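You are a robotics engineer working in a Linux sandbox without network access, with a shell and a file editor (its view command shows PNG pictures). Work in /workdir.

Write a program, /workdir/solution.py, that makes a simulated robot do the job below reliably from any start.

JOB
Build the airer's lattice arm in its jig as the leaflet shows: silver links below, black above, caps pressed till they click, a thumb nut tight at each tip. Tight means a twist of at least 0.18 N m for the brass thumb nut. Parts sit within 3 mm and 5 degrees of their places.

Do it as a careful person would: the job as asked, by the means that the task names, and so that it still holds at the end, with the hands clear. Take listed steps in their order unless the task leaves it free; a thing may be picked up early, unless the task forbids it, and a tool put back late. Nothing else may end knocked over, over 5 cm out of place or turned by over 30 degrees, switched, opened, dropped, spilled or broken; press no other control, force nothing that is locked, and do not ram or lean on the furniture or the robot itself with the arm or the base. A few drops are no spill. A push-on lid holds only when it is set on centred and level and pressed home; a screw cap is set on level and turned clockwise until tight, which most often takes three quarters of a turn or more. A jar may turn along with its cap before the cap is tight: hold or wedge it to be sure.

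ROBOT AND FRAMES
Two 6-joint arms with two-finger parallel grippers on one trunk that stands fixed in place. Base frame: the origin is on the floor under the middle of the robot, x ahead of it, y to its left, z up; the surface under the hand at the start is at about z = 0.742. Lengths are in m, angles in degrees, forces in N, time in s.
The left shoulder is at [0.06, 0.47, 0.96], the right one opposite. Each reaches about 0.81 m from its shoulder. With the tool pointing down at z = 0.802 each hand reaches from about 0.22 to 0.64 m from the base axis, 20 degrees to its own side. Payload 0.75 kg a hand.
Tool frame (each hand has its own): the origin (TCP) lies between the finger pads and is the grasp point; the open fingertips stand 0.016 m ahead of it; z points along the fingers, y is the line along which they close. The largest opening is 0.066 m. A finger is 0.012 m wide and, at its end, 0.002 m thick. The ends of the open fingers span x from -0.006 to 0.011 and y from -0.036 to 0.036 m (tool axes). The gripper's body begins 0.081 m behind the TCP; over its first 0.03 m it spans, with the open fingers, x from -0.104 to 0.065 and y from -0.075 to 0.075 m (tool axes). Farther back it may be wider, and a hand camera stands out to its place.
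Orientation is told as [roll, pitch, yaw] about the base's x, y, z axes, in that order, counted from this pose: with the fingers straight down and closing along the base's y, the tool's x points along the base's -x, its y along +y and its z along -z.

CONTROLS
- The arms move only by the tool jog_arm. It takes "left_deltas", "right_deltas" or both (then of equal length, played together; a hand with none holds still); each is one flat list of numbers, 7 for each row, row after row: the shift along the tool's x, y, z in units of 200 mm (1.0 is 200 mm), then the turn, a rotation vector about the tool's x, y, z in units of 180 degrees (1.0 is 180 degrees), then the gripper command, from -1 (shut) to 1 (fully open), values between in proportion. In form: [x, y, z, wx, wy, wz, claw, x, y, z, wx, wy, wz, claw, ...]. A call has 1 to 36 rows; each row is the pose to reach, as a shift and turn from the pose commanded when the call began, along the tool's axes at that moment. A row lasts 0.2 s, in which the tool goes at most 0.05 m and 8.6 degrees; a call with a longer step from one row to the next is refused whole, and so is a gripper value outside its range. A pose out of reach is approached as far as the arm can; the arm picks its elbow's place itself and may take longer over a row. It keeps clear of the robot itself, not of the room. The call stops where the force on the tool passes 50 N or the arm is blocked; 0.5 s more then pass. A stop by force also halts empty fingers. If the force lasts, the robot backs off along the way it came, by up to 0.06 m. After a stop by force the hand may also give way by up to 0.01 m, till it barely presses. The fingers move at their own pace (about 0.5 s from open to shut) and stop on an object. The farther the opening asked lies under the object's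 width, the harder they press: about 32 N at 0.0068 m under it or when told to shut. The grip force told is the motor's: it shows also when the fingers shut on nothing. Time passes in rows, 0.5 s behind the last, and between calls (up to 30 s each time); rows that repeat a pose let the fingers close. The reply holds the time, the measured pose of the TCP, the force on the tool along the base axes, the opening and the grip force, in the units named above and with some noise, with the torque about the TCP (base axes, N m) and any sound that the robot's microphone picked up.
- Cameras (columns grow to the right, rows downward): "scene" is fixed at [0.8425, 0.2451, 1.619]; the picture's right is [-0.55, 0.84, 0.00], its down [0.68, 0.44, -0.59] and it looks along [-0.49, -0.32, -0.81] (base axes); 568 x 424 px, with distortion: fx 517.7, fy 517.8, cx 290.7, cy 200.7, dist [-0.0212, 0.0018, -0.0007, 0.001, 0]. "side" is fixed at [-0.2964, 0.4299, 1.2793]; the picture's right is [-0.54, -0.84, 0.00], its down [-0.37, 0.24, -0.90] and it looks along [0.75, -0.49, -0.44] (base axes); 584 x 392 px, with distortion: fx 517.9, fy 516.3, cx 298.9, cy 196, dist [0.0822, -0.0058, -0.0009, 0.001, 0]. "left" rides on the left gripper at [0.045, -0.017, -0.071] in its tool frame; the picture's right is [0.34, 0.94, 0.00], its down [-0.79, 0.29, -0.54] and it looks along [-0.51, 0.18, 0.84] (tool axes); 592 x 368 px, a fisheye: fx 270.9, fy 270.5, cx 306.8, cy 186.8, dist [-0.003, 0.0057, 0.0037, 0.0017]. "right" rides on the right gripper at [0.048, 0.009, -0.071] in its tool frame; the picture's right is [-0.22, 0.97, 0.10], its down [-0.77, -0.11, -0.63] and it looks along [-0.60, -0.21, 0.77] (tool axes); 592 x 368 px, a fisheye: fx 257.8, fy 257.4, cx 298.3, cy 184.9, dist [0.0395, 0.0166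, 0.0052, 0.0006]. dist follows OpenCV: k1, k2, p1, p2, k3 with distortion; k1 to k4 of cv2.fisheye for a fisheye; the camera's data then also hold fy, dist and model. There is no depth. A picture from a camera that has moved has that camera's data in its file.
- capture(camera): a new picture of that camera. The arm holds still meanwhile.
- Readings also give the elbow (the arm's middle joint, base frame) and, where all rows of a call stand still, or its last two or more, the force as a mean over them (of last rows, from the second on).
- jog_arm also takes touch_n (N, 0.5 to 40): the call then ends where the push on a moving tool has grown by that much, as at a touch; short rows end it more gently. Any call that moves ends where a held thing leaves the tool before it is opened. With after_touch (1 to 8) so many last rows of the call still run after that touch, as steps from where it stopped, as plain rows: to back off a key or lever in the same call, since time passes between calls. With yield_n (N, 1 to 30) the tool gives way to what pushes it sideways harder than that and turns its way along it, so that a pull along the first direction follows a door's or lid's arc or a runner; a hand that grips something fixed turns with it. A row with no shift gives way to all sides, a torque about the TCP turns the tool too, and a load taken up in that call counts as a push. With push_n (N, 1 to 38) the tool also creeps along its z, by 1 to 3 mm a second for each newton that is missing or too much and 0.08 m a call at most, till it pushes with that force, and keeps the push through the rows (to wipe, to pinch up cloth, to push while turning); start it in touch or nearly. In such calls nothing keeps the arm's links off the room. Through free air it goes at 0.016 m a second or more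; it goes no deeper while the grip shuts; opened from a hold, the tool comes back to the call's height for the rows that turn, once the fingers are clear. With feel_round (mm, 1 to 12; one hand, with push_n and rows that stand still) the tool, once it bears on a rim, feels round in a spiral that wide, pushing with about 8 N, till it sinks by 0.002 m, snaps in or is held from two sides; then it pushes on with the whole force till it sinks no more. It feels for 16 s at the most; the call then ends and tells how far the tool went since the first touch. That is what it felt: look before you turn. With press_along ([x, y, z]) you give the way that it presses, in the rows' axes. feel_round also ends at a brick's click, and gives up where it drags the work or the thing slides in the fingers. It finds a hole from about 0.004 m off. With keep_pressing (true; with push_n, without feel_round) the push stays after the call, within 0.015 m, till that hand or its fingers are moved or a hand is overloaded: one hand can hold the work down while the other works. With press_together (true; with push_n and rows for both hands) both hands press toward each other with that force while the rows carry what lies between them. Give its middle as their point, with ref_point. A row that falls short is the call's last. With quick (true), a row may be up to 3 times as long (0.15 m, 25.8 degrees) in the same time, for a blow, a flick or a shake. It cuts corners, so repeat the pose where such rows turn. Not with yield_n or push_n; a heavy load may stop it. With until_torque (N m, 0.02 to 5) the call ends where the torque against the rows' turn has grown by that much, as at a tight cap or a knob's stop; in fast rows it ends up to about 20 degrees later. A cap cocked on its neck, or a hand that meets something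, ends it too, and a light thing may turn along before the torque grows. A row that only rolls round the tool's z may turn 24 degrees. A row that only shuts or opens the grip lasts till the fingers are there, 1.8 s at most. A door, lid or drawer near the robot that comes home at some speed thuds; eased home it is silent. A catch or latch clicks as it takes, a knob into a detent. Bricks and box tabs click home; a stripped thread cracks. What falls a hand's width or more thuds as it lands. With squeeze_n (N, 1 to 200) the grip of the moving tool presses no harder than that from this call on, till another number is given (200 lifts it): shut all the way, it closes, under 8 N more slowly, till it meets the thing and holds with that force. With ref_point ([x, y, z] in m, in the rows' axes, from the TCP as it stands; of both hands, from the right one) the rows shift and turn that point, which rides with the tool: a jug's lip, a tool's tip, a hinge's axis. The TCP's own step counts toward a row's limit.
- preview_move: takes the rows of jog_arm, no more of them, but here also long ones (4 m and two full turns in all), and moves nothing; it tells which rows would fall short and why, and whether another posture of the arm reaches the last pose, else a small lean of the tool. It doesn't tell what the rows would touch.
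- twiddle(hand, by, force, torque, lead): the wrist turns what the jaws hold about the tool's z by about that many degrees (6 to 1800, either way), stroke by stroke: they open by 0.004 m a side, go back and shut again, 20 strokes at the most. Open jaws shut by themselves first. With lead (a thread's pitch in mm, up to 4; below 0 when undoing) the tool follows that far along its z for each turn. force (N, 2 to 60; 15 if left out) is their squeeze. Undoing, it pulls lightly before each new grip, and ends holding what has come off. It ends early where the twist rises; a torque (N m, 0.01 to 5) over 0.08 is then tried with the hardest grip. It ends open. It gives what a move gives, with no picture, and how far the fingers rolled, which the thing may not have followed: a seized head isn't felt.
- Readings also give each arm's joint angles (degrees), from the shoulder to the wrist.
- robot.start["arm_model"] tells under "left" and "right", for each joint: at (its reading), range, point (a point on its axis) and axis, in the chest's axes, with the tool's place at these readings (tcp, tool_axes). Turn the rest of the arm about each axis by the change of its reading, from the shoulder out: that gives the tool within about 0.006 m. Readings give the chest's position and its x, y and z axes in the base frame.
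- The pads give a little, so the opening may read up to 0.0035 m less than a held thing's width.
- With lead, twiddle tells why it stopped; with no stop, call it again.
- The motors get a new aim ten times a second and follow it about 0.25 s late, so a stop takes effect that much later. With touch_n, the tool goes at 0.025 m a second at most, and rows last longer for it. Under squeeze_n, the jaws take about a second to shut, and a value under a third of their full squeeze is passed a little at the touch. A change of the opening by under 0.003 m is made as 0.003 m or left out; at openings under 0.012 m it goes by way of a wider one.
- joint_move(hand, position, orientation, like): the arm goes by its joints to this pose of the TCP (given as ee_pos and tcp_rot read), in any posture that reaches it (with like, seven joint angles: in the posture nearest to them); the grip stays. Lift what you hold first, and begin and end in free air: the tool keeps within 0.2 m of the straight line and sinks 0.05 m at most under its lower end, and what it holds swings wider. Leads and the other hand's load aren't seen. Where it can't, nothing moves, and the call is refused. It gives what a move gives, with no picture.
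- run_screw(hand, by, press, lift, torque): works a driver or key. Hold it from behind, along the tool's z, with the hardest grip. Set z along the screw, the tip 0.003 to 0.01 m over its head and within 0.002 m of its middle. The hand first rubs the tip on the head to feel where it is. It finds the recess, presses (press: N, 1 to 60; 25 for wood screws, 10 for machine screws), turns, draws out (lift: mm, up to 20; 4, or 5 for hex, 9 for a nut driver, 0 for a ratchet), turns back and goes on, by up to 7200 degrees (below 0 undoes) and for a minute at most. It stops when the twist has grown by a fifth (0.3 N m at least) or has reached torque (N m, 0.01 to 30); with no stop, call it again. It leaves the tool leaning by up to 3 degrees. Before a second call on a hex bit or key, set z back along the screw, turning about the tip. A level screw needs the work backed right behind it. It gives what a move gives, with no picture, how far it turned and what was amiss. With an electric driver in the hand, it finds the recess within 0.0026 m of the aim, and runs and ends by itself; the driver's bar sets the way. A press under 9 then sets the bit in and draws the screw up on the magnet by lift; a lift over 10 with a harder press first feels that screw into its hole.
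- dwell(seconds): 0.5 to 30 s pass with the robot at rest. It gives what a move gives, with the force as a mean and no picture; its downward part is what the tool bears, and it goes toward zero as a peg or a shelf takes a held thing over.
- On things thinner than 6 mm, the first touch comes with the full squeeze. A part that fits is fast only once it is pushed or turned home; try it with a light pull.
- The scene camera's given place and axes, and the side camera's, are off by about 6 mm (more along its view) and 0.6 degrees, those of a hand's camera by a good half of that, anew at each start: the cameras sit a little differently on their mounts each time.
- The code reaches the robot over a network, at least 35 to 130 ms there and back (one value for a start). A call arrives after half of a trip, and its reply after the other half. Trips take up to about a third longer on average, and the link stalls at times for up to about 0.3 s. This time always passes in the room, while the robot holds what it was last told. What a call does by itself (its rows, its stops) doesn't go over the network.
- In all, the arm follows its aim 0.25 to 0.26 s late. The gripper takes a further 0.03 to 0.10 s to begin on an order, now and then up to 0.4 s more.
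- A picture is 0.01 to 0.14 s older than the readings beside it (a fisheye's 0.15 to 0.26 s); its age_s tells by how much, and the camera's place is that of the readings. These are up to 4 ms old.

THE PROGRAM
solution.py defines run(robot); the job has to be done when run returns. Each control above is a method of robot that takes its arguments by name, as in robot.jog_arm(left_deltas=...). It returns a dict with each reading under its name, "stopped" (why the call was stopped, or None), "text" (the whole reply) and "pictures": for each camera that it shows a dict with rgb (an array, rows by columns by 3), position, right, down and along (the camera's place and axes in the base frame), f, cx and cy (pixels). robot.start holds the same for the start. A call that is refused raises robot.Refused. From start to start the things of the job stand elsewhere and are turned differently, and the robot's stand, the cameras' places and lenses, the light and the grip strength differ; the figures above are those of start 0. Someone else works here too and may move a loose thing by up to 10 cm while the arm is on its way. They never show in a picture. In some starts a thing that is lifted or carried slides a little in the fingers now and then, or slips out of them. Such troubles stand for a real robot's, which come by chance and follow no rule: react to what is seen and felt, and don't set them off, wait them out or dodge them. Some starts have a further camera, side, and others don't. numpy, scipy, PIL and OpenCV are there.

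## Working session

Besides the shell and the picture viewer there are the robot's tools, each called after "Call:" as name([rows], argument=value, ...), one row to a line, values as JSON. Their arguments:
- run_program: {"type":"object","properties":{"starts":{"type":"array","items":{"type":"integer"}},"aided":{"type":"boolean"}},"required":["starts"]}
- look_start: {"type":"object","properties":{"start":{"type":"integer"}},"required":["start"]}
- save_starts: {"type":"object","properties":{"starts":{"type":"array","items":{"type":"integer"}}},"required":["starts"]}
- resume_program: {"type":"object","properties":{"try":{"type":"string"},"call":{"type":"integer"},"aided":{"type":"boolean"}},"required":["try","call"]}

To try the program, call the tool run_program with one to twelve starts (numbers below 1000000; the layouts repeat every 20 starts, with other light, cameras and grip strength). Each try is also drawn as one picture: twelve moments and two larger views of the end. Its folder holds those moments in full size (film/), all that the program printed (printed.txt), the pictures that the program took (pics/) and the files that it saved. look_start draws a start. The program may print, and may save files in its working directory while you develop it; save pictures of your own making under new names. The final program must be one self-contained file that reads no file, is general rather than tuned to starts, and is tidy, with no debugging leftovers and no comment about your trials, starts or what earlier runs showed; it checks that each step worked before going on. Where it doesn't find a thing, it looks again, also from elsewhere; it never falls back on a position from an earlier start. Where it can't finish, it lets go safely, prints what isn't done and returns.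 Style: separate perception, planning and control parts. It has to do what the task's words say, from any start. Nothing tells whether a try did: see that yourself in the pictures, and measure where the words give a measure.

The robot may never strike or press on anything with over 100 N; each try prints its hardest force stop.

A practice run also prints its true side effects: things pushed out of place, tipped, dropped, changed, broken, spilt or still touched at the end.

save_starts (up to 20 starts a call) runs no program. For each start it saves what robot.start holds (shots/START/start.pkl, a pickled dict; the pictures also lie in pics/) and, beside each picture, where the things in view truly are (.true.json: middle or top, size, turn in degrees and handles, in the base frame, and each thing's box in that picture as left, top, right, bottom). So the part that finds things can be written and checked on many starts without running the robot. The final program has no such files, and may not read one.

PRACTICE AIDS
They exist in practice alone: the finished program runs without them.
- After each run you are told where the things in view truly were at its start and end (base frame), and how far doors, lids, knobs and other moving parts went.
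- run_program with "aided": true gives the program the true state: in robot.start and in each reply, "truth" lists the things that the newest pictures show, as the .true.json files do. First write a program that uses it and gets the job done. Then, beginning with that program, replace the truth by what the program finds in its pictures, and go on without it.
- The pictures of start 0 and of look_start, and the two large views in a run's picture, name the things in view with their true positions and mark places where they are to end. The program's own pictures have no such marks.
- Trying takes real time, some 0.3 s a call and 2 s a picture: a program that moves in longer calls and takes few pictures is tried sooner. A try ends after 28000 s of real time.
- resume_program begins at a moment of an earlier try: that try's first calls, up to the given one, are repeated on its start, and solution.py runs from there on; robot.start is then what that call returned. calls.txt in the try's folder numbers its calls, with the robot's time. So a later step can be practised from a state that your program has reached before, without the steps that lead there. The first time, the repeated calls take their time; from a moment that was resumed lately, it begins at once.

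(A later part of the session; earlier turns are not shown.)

```bash
cd /workdir && cat src/30_plan.py
```

```text
# =============================================================================
# Planning
# =============================================================================

CRUISE = 52 * MM

# The leaflet's steps: each thing and the crossings that it is to sit on.
Step = namedtuple("Step", "shape crossings")
LEAFLET = [*map(Step, [LONG_SILVER, LONG_SILVER, SHORT_SILVER, SHORT_SILVER], SILVER_SEATS),
           *map(Step, [LONG_BLACK, LONG_BLACK, SHORT_BLACK, SHORT_BLACK], BLACK_SEATS),
           *(Step(CAP, (pivot,)) for pivot in sorted(PIVOTS, key=lambda pivot: (-pivot[1], -pivot[0]))),
           *(Step(NUT, (tip,)) for tip in TIPS)]


def pointing(position, heading, lean):
    """The tool with its fingers down, their tips leaning toward the heading and its camera behind."""
    return Pose(position, rot_z(heading) @ rot_y(np.pi - lean))


def mirrored(side, x, y, z, heading, lean):
    """A pose that is given for the left hand, with angles in degrees, for either hand."""
    sign = 1 if side == "left" else -1
    return pointing((x, sign * y, z), sign * heading * DEG, lean * DEG)


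def pinch(point, heading, lean, depth):
    """The tool with the point between its pads and its fingertips' lowest corner depth below that."""
    behind = (depth - (Fingers.FRONT - Fingers.PAD[0]) * abs(np.sin(lean))) / np.cos(lean)
    return pointing(point, heading, lean) @ Pose((-Fingers.PAD[0], 0, behind - Fingers.END))


def above(tool, way=UP):
    """The tool drawn up till its fingertips clear all that is on the bench."""
    return tool.shifted(way * max(0, CRUISE - tool(Fingers.END * UP)[2]) / way[2])


def off_ground(tool, opening, board):
    """The tool raised as far as its fingertips would be in the ground."""
    tips = tool(Fingers.outline(opening))
    return tool.raised(max(0, np.max(board.level(tips) - tips[:, 2])))


def seat(step, bench):
    """The thing as it is to sit in the arm, on the joints of the links that are there already."""
    shape, scale, places = step.shape, bench.board.jig.scale, []
    for crossing in step.crossings:
        below = [joint for link in bench.fitted.values() for joint in link.joints
                 if norm((joint - node(crossing) * scale)[:2]) < 5 * MM]
        places.append(np.mean(below or [node(crossing) * scale], 0)[:2])
    height = JIG.seat
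    if not isinstance(shape, SilverLink):
        height += SilverLink.washer_top + (0 if shape.is_link else BlackLink.height)
    yaw = np.arctan2(*(places[-1] - places[0])[::-1])
    return Thing(shape, Pose(np.r_[np.mean(places, 0), height * scale], rot_z(yaw)), scale)


class Obstacles:
    """All that stands on the bench, for telling how much room there is."""

    def __init__(self, board, things):
        self.board = board
        solids = board.rails + [solid for thing in [board.jig, *things] for solid in thing.solids()]
        self.a, self.b, self.radius, self.low, self.high = (np.array([getattr(solid, name) for solid in solids])
                                                            for name in ("a", "b", "radius", "low", "high"))

    def room(self, points, beneath=False):
        """The least distance of the points from any solid: beside it, over it or, if that is allowed, beneath it."""
        heights = points[:, None, 2]
        beside = segment_distance(points[:, None, :2], self.a, self.b) - self.radius
        return np.max([beside, heights - self.high, self.low - heights][:2 + beneath], 0).min()

    def entry(self, goal):
        """How far above a goal a thing has to be lined up with it."""
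        under = goal.distance((self.a + self.b) / 2) < 0
        return np.max(self.high[under] - goal.bottom, initial=4 * MM)


# A hand takes a thing and sets it down.  The grip is the tool's pose in the
# thing's frame; start and goal are the thing before and after.  The hand may
# come down and lift a little aside, to reach under a link.
Move = namedtuple("Move", "cost side grip thing start goal aside", defaults=[np.zeros(3)])
NO_MOVE = Move(np.inf, None, None, None, None, None)


def cheapest(moves):
    return sorted((move for move in moves if move.cost < np.inf), key=lambda move: move.cost)


class Planner:
    """Chooses things, hands and grips."""

    LEANS = np.arange(0, 36, 5) * DEG
    SWINGS = np.r_[-35, -30:51:10] * DEG
    FAIR_COST = 9
    RELAY_COST = 6
    PLATFORM_EDGE = np.array([0.175, np.inf, 0.835])

    def __init__(self, calibration):
        self.calibration = calibration
        self.setbacks = []

    @staticmethod
    def opening(thing):
        return thing.width + 10 * MM

    def strain(self, side, tool):
        """How awkward a pose is for an arm; infinite if it can't work there.

        Nearness to the robot's own platform counts, and so do setbacks that the hand has had in much the same pose.
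        """
        joints = self.calibration.joints(side, tool.raised(0.03))
        _, _, elbow, twist, pitch, roll = abs(joints) / DEG
        if elbow < 36 or twist > 100 or not 15 < pitch < 105 or roll > 165:
            return np.inf
        hand = self.calibration.arms[side].pose(joints).raised(-0.03)(Fingers.ENVELOPE)
        room = (hand - self.PLATFORM_EDGE).max(1).min()
        if room < 2 * MM:
            return np.inf
        setbacks = sum(other == side and norm((pose.p - tool.p)[:2]) < 0.025 and np.sum(pose.R * tool.R) > 2.93
                       for other, pose in self.setbacks)
        return 1.5 * setbacks ** 3 + np.sum(np.square(
            [max(0, 65 - elbow) / 15, roll / 130, twist / 60, max(0, 14 * MM - room) / (3 * MM)]))

    def lookout(self, point, side):
        """The hand and pose for a look at all that is near a point."""
        poses = [(hand, pointing(np.r_[point[:2], 0.15], heading, -10 * DEG) @ Pose((0.02, 0, 0)))
                 for hand in SIDES for heading in np.arange(-120, 121, 30) * DEG]
        poses += [(hand, mirrored(hand, -0.08, abs(point[1]), 0.16, 0, 0)) for hand in SIDES]
        return min(poses, key=lambda pose: min(99, self.strain(*pose)) + (pose[0] != side)
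                   + 40 * norm((pose[1].p - point)[:2]))

    def viewpoint(self, thing, side, taken):
        """The hand and pose for a close look at a thing: first from above, then from other sides."""
        point, distance = thing.middle, 0.085 if thing.shape.is_link else 0.06
        options = []
        for hand, heading, lean in itertools.product(SIDES, np.arange(0, 360, 20) * DEG, self.LEANS[::2]):
            tool = pointing(point, heading, lean) @ Pose((-0.008, 0, -distance))
            tool = above(tool, -tool.R[:, 2])
            ray = unit(point - tool(self.calibration.mounts[hand].p))
            gain = min((min(0.8, norm(ray - unit(point - view.camera.p))) for view in taken), default=-norm(ray + UP))
            end_on = abs(ray @ thing.pose.R[:, 0]) * thing.shape.is_link
            options.append((self.strain(hand, tool) + (hand != side) - 8 * gain + 5 * end_on, hand, tool))
        cost, hand, tool = min(options, key=lambda option: option[0])
        return (hand, tool) if cost < np.inf else None

    def grips(self, side, thing):
        """The ways to take a thing, as a cost and the tool's pose in the thing's frame."""
        shape, scale = thing.shape, thing.scale
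        middle = shape.height * scale / 2
        if shape is NUT:
            return [(0, pinch(middle * UP, 0, 0, middle - 3.5 * MM))]
        if shape is CAP:
            return [((lean / (15 * DEG)) ** 2 + rise / MM, pinch(middle * UP, 0, lean, middle - 2.5 * MM - rise))
                    for lean, rise in grid([*self.LEANS, -10 * DEG, -20 * DEG], [0, 3 * MM])]
        grips, end = [], shape.joints[-1, 0] * scale
        for inset, heading, lean in grid(np.arange(15, 61, 5) * MM, [0, np.pi][::len(shape.symmetries)], self.LEANS):
            point = ((inset * scale - end) * np.cos(heading), 0, middle)
            grip = pinch(point, heading, lean, middle + shape.overlap + 3 * MM * np.sin(lean))
            near_end = grip.inverse()([(-(end + 11 * MM) * np.cos(heading), 0, middle)])
            cost = (lean / (20 * DEG)) ** 2 + ((inset - 37 * MM) / (15 * MM)) ** 2
            grips.append((cost + 4 * (not self.calibration.in_sight(side, near_end)), grip))
        return grips

    def crowding(self, tool, thing, obstacles, beneath=False):
        """A cost for the want of room for a hand at a thing.  At a link, the ground may lift the hand a little."""
        fingers, body = tool(Fingers.outline(self.opening(thing))), tool(Fingers.BODY) - 10 * MM * UP
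        points = np.r_[fingers, body]
        room = min(obstacles.room(points, beneath),
                   3 * obstacles.board.room(points + 6.5 * MM * UP * thing.shape.is_link))
        return (max(0, 4 * MM - room) / (1.5 * MM)) ** 2

    def stance(self, side, grip, options, obstacles):
        """The best of several poses of a thing for a hand to hold it in, and its cost."""
        best = np.inf, None
        strains = [self.strain(side, option.pose @ grip) for option in options]
        for index in np.argsort(strains):
            if strains[index] >= best[0]:
                break
            cost = strains[index] + self.crowding(options[index].pose @ grip, options[index], obstacles)
            if cost < best[0]:
                best = cost, options[index]
        return best

    def holds(self, thing, obstacles, grips=None):
        """All the ways in which a hand can hold a thing where it is, the best first."""
        moves, alikes = [], thing.alikes()
        for side in SIDES:
            for cost, grip in grips or self.grips(side, thing):
                more, start = self.stance(side, grip, alikes, obstacles)
                moves.append(Move(cost + more, side, grip, thing, start, start))
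        return cheapest(moves)

    def stamps(self, cap, bench):
        """The ways to set the corner of the shut fingertips on a cap's top, the best first."""
        top = CAP.height * cap.scale * UP
        grips = [((lean / (15 * DEG)) ** 2, pointing(top, 0, lean) @ Pose(-Fingers.CORNER)) for lean in self.LEANS[1:]]
        return self.holds(cap, Obstacles(bench.board, bench.others(cap)), grips)

    def transfer(self, holds, goals, obstacles):
        """The best move with one of the holds to one of the goals."""
        best = NO_MOVE
        for hold in holds:
            if hold.cost < best.cost:
                more, goal = self.stance(hold.side, hold.grip, goals, obstacles)
                if hold.cost + more < best.cost:
                    best = hold._replace(cost=hold.cost + more, goal=goal)
        return best

    def free_spots(self, thing, obstacles, count):
        """Level places with room for the thing where both arms reach well, the best first."""
        board, base = obstacles.board, self.calibration.base()
        yaws = np.arange(0, 360, 15) * DEG if thing.shape.is_link else [0]
        spots = grid(np.arange(board.near, 0.03, 0.008), np.arange(-0.26, 0.26, 0.012), yaws)
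        rim = thing.shape.body.rim(GREY, 6 * MM).points * thing.scale
        rims = np.array([Pose((x, y, board.top), rot_z(yaw))(rim) for x, y, yaw in spots])
        from_jig = board.beyond_jig(rims)
        from_step = np.minimum(-board.beyond(rims).max(1) / 2, np.maximum(from_jig.min(1), -from_jig.max(1)))
        level = from_step > (3 if thing.shape.is_link else 12) * MM
        spots, rims = spots[level], rims[level]
        room = np.array([obstacles.room(points) for points in rims])
        reach = np.max([norm(spots[:, :2] - base(arm.shoulder)[:2]) for arm in self.calibration.arms.values()], 0)
        crowding = (np.maximum(0, 14 * MM - room) / (4 * MM)) ** 2
        rank = crowding + np.maximum(0, reach - 0.56) / 0.03 + np.random.default_rng(0).random(len(spots))
        for index in [index for index in np.argsort(rank) if room[index] > 3 * MM][:count]:
            x, y, yaw = spots[index]
            height = board.level(spots[index]) - thing.shape.foot * thing.scale
            yield crowding[index], thing.at(Pose((x, y, height), rot_z(yaw)))

    @staticmethod
    def rack_spots(link, bench):
        """Places for a link across the rails of either rack, with a cost for the want of room."""
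        rails, height = bench.board.rails, bench.board.rack - link.shape.foot * link.scale
        for rack, (share, yaw) in itertools.product((rails[:2], rails[2:]), grid(np.linspace(0.1, 0.9, 25), [90, -90])):
            place = np.mean([rail.a + share * (rail.b - rail.a) for rail in rack], 0)
            spot = link.at(Pose(np.r_[place, height], rot_z(yaw * DEG)))
            room = min(other.distance(spot.core()).min() for other in bench.others(link))
            yield (max(0, 24 * MM - room) / (4 * MM)) ** 2, spot

    def righting(self, link, bench, obstacles):
        """The best move that sets a toppled link down with a bank, so that it tips over onto a free spot."""
        foot = Pose(link.shape.foot * link.scale * UP)
        bank = foot @ Pose((0, SilverLink.radius, 0), rot((link.shape.bank, 0, 0))) @ foot.inverse()
        on_edge = isinstance(link.shape, LinkOnEdge)
        best, holds = NO_MOVE, self.holds(link, obstacles)[:60]
        for cost, spot in self.rack_spots(link, bench) if on_edge else self.free_spots(link, obstacles, 80):
            move = self.transfer(holds, [alike.at(alike.pose @ bank) for alike in spot.alikes()], obstacles)
            if cost + move.cost < best.cost:
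                best = move._replace(cost=cost + move.cost)
        return best

    def relay(self, holds, goal, obstacles):
        """The best move to a free spot from which a hand can take the thing on to the goal."""
        onward, best = self.holds(goal, obstacles)[:40], NO_MOVE
        for cost, spot in self.free_spots(goal, obstacles, 80):
            cost += self.transfer(onward, spot.alikes(), obstacles).cost
            if cost < best.cost:
                first = self.transfer(holds[:40], spot.alikes(), obstacles)
                if cost + first.cost < best.cost:
                    best = first._replace(cost=cost + first.cost)
        return best

    def odd_holds(self, thing, bench, obstacles):
        """The ways to hold a cap or nut however it lies: across it, or a cap by its faces."""
        headings = np.arctan2(*thing.pose.R[1::-1, 2]) + np.arange(0, 360, 15) * DEG
        for heading, lean, slide in grid(headings, self.SWINGS, [0, 12 * MM]):
            tool, aside = pointing(thing.middle, heading, lean) @ Pose(-Fingers.PAD), -slide * rot_z(heading)[:, 0]
            slant = abs(tool.R[:, 1] @ thing.pose.R[:, 2])
            if slant < 0.2 or slant > 0.98 and thing.shape is CAP:
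                cost = (self.crowding(tool.shifted(aside), thing, obstacles) + self.crowding(tool, thing, obstacles, True)
                        + 20 * bench.is_buried(thing.at(thing.pose.shifted(aside)))
                        + (lean / (40 * DEG) + 0.25) ** 2 + slide / (4 * MM))
                for side in SIDES:
                    yield Move(cost + self.strain(side, tool), side, thing.pose.inverse() @ tool, *[thing] * 3, aside)

    def swings(self, hold):
        """The hold with swings of the hand that turn the thing toward upright, or from its head onto its side."""
        thing = hold.thing
        for lean in self.SWINGS:
            turned = thing.turned(pointing(UP, 0, lean).R @ (thing.pose @ hold.grip).R.T)
            left = turned.pose.tilt - (thing.pose.tilt > 135 * DEG) * np.pi / 2
            cost = min((left / (10 * DEG)) ** 2, 20) + (lean / (40 * DEG)) ** 2
            yield hold._replace(cost=hold.cost + cost, goal=turned)

    def rescue(self, thing, bench, obstacles):
        """The best move that sets a toppled or hemmed-in cap or nut on a free spot, as upright as may be."""
        best, holds = NO_MOVE, cheapest(self.odd_holds(thing, bench, obstacles))
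        swings = cheapest(swing for hold in holds for swing in self.swings(hold))[:16]
        for (cost, spot), swing in itertools.product(self.free_spots(thing, obstacles, 24), swings):
            if cost + swing.cost < best.cost:
                shift = np.r_[(spot.middle - swing.goal.middle)[:2], spot.bottom - swing.goal.bottom]
                goal = swing.goal.at(swing.goal.pose.shifted(shift))
                may_roll = goal.pose.tilt > 45 * DEG
                goals = [turned for heading in range(0, 360, 18) for turned in [goal.turned(rot_z(heading * DEG))]
                         if not may_roll or abs(turned.pose.R[1, 2]) < 0.25]
                move = self.transfer([swing._replace(cost=cost + swing.cost)], goals, obstacles)
                best = min(best, move, key=lambda move: move.cost)
        return best

    def next_move(self, goal, bench):
        """The best move toward having a loose thing at the goal, or None.

        Things that are in the way, toppled or hemmed in are seen to first, and caps are used from left to right.
        """
        things, is_link, choices = bench.spares(goal.shape), goal.shape.is_link, []
        in_place = [thing for thing in things if thing.sits_in(goal)]
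        in_the_way = [thing for thing in things if is_link and goal.distance(thing.core()).min() < 10 * MM]
        for rank, thing in enumerate(in_place or in_the_way or things):
            obstacles, buried = Obstacles(bench.board, bench.others(thing)), 20 * bench.is_buried(thing)
            toppled = thing.shape.toppled if is_link else thing.pose.tilt > 20 * DEG
            holds = [] if toppled else self.holds(thing, obstacles)
            cost = (holds or [NO_MOVE])[0].cost + buried
            if toppled or cost > self.FAIR_COST and not (is_link or in_place):
                move = (self.righting if is_link else self.rescue)(thing, bench, obstacles)
                if move.cost < cost:
                    return move
            extra = buried + 1.5 * rank * (not is_link)
            choices.append(([hold._replace(cost=hold.cost + extra) for hold in holds], obstacles))
        moves = cheapest(self.transfer(holds, goal.alikes(), obstacles) for holds, obstacles in choices)
        if not moves or moves[0].cost > self.RELAY_COST:
            relays = [self.relay(holds, goal, obstacles) for holds, obstacles in choices[:2]]
            moves = cheapest(moves + [relay._replace(cost=relay.cost + self.RELAY_COST) for relay in relays])
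        return moves[0] if moves else None
```

```bash
cd /workdir && W=200 ./lg.sh 033_start11 528 545 'settle|look|sink|mottl|lead|SNAP'; ls runs/033_start10/snap*; cat src/00_head.py src/10_edges.py src/20_vision.py
```

```text
[530] shut 13.7 15.1 [ 0.71 -0.78  0.68]
[535] TEXT jog_arm ['heard: thud'] None
[535] INJECTED TOPPLE (-141.6 279.4 79.3 y-113.9 t132.3) 2
[539] !!! TROUBLE injected
runs/033_start10/snap109.pkl
runs/033_start10/snap172.pkl
runs/033_start10/snap365.pkl
runs/033_start10/snap38.pkl
"""Builds the airer's lattice arm in its jig with two hands.

The leaflet's order is kept: long and short silver links, long and short black
links, eight caps, two thumb nuts.  Every grasp and every fit is guided by the
camera of the hand that does it, since the arms' own readings are too coarse.

Parts of this file: geometry, shapes of the things, perception, planning,
control, and the job itself.  Lengths are in metres and angles in radians.
"""
import contextlib
import copy
import itertools
import time
from collections import Counter, namedtuple

import cv2
import numpy as np
from scipy.spatial.transform import Rotation

MM = 0.001
DEG = np.pi / 180
UP = np.array([0.0, 0.0, 1.0])
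SIDES = ("left", "right")


class Failed(Exception):
    """A step did not work; the text says why."""


# =============================================================================
# Geometry
# =============================================================================

def rot_y(angle):
    c, s = np.cos(angle), np.sin(angle)
    return np.array([[c, 0, s], [0, 1, 0], [-s, 0, c]])


def rot_z(angle):
    c, s = np.cos(angle), np.sin(angle)
    return np.array([[c, -s, 0], [s, c, 0], [0, 0, 1]])


def rot(vector):
    return cv2.Rodrigues(np.array(vector, float))[0]


def rotvec(matrix):
    return Rotation.from_matrix(matrix).as_rotvec()


def norm(vectors):
    return np.linalg.norm(vectors, axis=-1)


def unit(vectors):
    return vectors / np.maximum(norm(vectors), 1e-12)[..., None]


def wrap(angle, period=2 * np.pi):
    return (angle + period / 2) % period - period / 2


def ramp(value, zero, one):
    return np.clip((value - zero) / (one - zero), 0, 1)


def grid(*axes):
    """All combinations of the values on the axes, one a row."""
    return np.stack(np.meshgrid(*axes, indexing="ij"), -1).reshape(-1, len(axes))


def segment_distance(points, a, b):
    """Distance of points from the segments a-b; the arguments broadcast."""
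    span = b - a
    along = np.sum((points - a) * span, -1) / np.maximum(np.sum(span * span, -1), 1e-12)
    return norm(points - a - np.clip(along, 0, 1)[..., None] * span)


class Pose:
    """A rigid motion: position p and axes R."""

    def __init__(self, p=(0, 0, 0), R=None):
        self.p = np.array(p, float)
        self.R = np.eye(3) if R is None else R

    def __matmul__(self, other):
        return Pose(self.p + self.R @ other.p, self.R @ other.R)

    def __call__(self, points):
        return np.asarray(points, float) @ self.R.T + self.p

    def inverse(self):
        return Pose(-self.R.T @ self.p, self.R.T)

    def shifted(self, shift):
        return Pose(self.p + shift, self.R)

    def raised(self, height):
        return self.shifted(height * UP)

    def nudged(self, step):
        """Shifted by step[:3] and turned by step[3:6], both in the outer frame."""
        return Pose(self.p + step[:3], rot(step[3:6]) @ self.R)

    def step_to(self, other):
        return np.r_[other.p - self.p, rotvec(other.R @ self.R.T)]

    @property
    def yaw(self):
        return np.arctan2(self.R[1, 0], self.R[0, 0])

    @property
    def tilt(self):
        return np.arccos(np.clip(self.R[2, 2], -1, 1))


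def spread(sideways, height, tilt, yaw):
    """A tolerance or a doubt about a pose, from millimetres and degrees."""
    return np.r_[np.array([sideways, sideways, height]) * MM, np.array([tilt, tilt, yaw]) * DEG]


def seek(score, points, pivot, covariance):
    """The shift and turn about the pivot that give the points the best score, in three ever finer stages."""
    draws, root = np.random.default_rng(0), np.linalg.cholesky(covariance)
    best = np.zeros((1, 6))
    for stage, count in enumerate((5000, 1200, 1200)):
        steps = np.resize(best, (count, 6)) + draws.normal(size=(count, 6)) @ root.T * 1.2 / 3.5 ** stage
        turns = Rotation.from_rotvec(steps[:, 3:]).as_matrix().transpose(0, 2, 1)
        best = steps[np.argsort(-score((points - pivot) @ turns + pivot + steps[:, None, :3], stage))[:8]]
    return best[0]


def jacobian(function, x, steps):
    """The function's value at x and its derivatives, one a column."""
    value = function(x)
    columns = [(function(x + step * axis) - value) / step
               for step, axis in zip(steps, np.eye(len(x)))]
    return value, np.stack(columns, -1)


# =============================================================================
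# Shapes of the things
# =============================================================================

# The qualities of a colour (see qualities()).  An edge's contrast tells which of
# them are higher inside the outline than outside.
LIGHT, BLUE, RED, BRASS, GREY = np.eye(5)


class Edges:
    """Points on outlines, with the direction along and out of each, and its contrast."""

    def __init__(self, points, along, outward, contrast):
        self.points = np.asarray(points, float)
        self.along = np.broadcast_to(np.asarray(along, float), self.points.shape)
        self.outward = np.broadcast_to(np.asarray(outward, float), self.points.shape)
        self.contrast = np.broadcast_to(contrast, (len(self.points), len(LIGHT)))

    def __len__(self):
        return len(self.points)

    def __getitem__(self, chosen):
        return Edges(self.points[chosen], self.along[chosen], self.outward[chosen], self.contrast[chosen])

    def placed(self, pose, scale=1.0):
        return Edges(pose(self.points * scale), self.along @ pose.R.T, self.outward @ pose.R.T, self.contrast)

    @staticmethod
    def join(parts):
        return Edges(*(np.concatenate([getattr(part, name) for part in parts])
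                       for name in ("points", "along", "outward", "contrast")))

    @staticmethod
    def line(a, b, outward, contrast, count):
        a, b = np.asarray(a, float), np.asarray(b, float)
        shares = (np.arange(count)[:, None] + 0.5) / count
        return Edges(a + shares * (b - a), unit(b - a), outward, contrast)

    @staticmethod
    def arc(centre, radius, contrast, count, first=0.0, sweep=2 * np.pi):
        angle = first + sweep * (np.arange(count) + 0.5) / count
        radial = np.c_[np.cos(angle), np.sin(angle), np.zeros(count)]
        return Edges(np.asarray(centre) + radius * radial, np.cross(UP, radial), radial, contrast)


# =============================================================================
# Perception: pictures and the fitting of outlines
# =============================================================================

class Picture:
    """One picture, its lens and the place that the robot tells for the camera."""

    def __init__(self, data, white=(1, 1, 1)):
        self.focal = np.array([data["f"], data.get("fy", data["f"])])
        self.centre = np.array([data["cx"], data["cy"]])
        self.fisheye = data.get("model") == "fisheye"
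        self.dist = np.array(data.get("dist", np.zeros(5)), float)
        u, _, vt = np.linalg.svd(np.c_[data["right"], data["down"], data["along"]])
        self.told = Pose(data["position"], u @ vt)
        self.rgb = cv2.GaussianBlur(np.asarray(data["rgb"], np.float32), (0, 0), 0.7) / np.float32(white)
        self.white = white  # dbg
        self.usable = np.zeros(self.rgb.shape[:2], np.uint8)
        self.usable[3:-3, 3:-3] = 1
        if self.fisheye:
            self._cut_dark_corners()

    def _cut_dark_corners(self):
        rows, columns = np.indices(self.usable.shape)
        radius = np.hypot(columns - self.centre[0], rows - self.centre[1])
        lit = radius[self.rgb.max(2) > 20]
        if lit.size:
            self.usable[radius > np.percentile(lit, 99.9) - 5] = 0

    def project(self, points):
        """Pixels of points that are given in the camera's frame."""
        xy, z = points[..., :2], points[..., 2]
        if self.fisheye:
            off_axis = np.maximum(norm(xy), 1e-9)
            angle = np.arctan2(off_axis, z)
            bend = np.polyval(np.r_[self.dist[::-1], 1], np.minimum(angle, 1.5) ** 2)
            flat = xy * (angle * bend / off_axis)[..., None]
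        else:
            k1, k2, p1, p2, k3 = self.dist
            flat = xy / np.maximum(z, 1e-3)[..., None]
            x, y = np.moveaxis(np.clip(flat, -1, 1), -1, 0)
            r2 = x * x + y * y
            flat = flat * (1 + r2 * (k1 + r2 * (k2 + r2 * k3)))[..., None] + np.stack(
                [2 * p1 * x * y + p2 * (r2 + 2 * x * x), p1 * (r2 + 2 * y * y) + 2 * p2 * x * y], -1)
        return flat * self.focal + self.centre

    def cover(self, points, margin=3):
        """Marks what lies behind a convex body (camera frame) as hidden, with a margin in pixels."""
        hull = cv2.convexHull(np.round(self.project(points)).astype(np.int32))
        cv2.fillConvexPoly(self.usable, hull, 0)
        cv2.polylines(self.usable, [hull], True, 0, 2 * margin + 1)

    def shows(self, pixels):
        return sample(self.usable, pixels, cv2.INTER_NEAREST) > 0


def sample(image, pixels, mode=cv2.INTER_LINEAR):
    """The image's values at an array of pixels."""
    flat = np.clip(pixels, -9, 9999).reshape(-1, 2).astype(np.float32)
    count = len(flat)
    block = np.resize(flat, (count // 512 + 1, 512, 2))
    values = cv2.remap(image, block, None, mode, borderMode=cv2.BORDER_REPLICATE)
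    return values.reshape((-1,) + image.shape[2:])[:count].reshape(pixels.shape[:-1] + image.shape[2:])


def edge_pixels(picture, edges, points=None):
    """Pixels of edges (camera frame), and the directions there from inside to outside."""
    points = edges.points if points is None else points
    pixels = picture.project(points)
    along = unit(picture.project(points + 1e-4 * edges.along) - pixels)
    across = np.stack([along[..., 1], -along[..., 0]], -1)
    outward = picture.project(points + 1e-4 * edges.outward) - pixels
    return pixels, across * np.where(np.sum(across * outward, -1) < 0, -1, 1)[..., None]


def qualities(rgb):
    """How light, blue, red, brassy and grey colours are; only the first depends on the light."""
    r, g, b = np.moveaxis(np.log(rgb + 5), -1, 0)
    tint = r - 2 * g + b
    return np.stack([(r + g + b) / 3, b - r, tint, g - b, -np.hypot(b - r, tint)], -1)


def edge_support(picture, edges, points, width):
    """For each placing of the edges' points, the summed evidence in the picture."""
    pixels, across = edge_pixels(picture, edges, points)
    inside, outside = (qualities(sample(picture.rgb, pixels + k * across)) for k in (-width, width))
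    strength = np.sum((inside - outside) * edges.contrast, -1)
    return np.sum(np.tanh(strength / 0.4) * picture.shows(pixels), -1)


def measure_edges(picture, edges, reach):
    """Seeks each edge within reach (pixels): where it is, its normal, and whether found."""
    pixels, across = edge_pixels(picture, edges)
    offsets = np.arange(-reach - 3, reach + 3.01, 0.5)
    line = pixels[:, None] + offsets[:, None] * across[:, None]
    side = (across[:, ::-1] * [1, -1])[:, None]
    profile = sum(sample(picture.rgb, line + k * side) for k in (-1, 0, 1)) / 3
    looks = qualities(profile)
    strength = np.sum(np.maximum((looks[:, :-6] - looks[:, 6:]) * edges.contrast[:, None], -0.05), -1)
    change = profile[:, :-6] - profile[:, 6:]
    offsets = offsets[3:-3]
    rows = np.arange(len(pixels))
    nearness = np.exp(-0.5 * (offsets / reach) ** 2) * (abs(offsets) <= reach)
    best = np.argmax(strength * nearness, 1)
    slope = np.sum((profile[:, 1:-5] - profile[:, 5:-1]) * unit(change[rows, best])[:, None], -1)
    close = abs(np.arange(len(offsets)) - best[:, None]) <= 2
    peak = np.argmax(np.where(close, slope, -np.inf), 1)
    before, top, after = (slope[rows, peak + k] for k in (-1, 0, 1))
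    fraction = np.clip(0.5 * (after - before) / np.maximum(2 * top - before - after, 1e-6), -1, 1)
    seen = pixels + (offsets[peak] + 0.5 * fraction)[:, None] * across
    found = (strength[rows, best] > 0.1) & (top > 4) & picture.shows(pixels) & picture.shows(seen)
    return seen, across, found


class Fit:
    """The parameters that lay a model's edges on the edges in pictures.

    model(x) lists (picture, edges in that camera's frame), and spread tells how
    far x may be from zero, as standard deviations or as a covariance.
    """

    EDGE_NOISE = 0.7

    def __init__(self, model, spread, reaches=(6, 3, 2), start=None):
        spread = np.asarray(spread, float)
        prior = np.diag(spread ** -2) if spread.ndim == 1 else np.linalg.inv(spread)
        self.x = np.zeros(len(prior)) if start is None else np.array(start, float)
        for reach in reaches:
            self._improve(model, prior, reach)

    def _improve(self, model, prior, reach):
        placed = model(self.x)
        seen, across, found = (np.concatenate(column) for column in
                               zip(*(measure_edges(picture, edges, reach) for picture, edges in placed)))

        def misses(x):
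            pixels = np.concatenate([picture.project(edges.points) for picture, edges in model(x)])
            return np.sum((pixels - seen) * across, -1)

        miss, slopes = jacobian(misses, self.x, np.full(len(self.x), 1e-5))
        step = np.zeros(len(self.x))
        for tolerance in np.geomspace(reach, max(0.5, reach / 5), 6):
            weight = found / (1 + ((miss + slopes @ step) / tolerance) ** 2) ** 2 / self.EDGE_NOISE ** 2
            self.information = (slopes.T * weight) @ slopes
            self.covariance = np.linalg.inv(self.information + prior)
            step = -self.covariance @ ((slopes.T * weight) @ miss + prior @ self.x)
        self.x = self.x + step
        self.miss = miss + slopes @ step
        self.agrees = found & (abs(self.miss) < 1.0)
        self.shown = np.concatenate([picture.shows(picture.project(edges.points)) for picture, edges in placed])
        self.count = int(self.agrees.sum())
        self.share = self.count / max(1, self.shown.sum())
```

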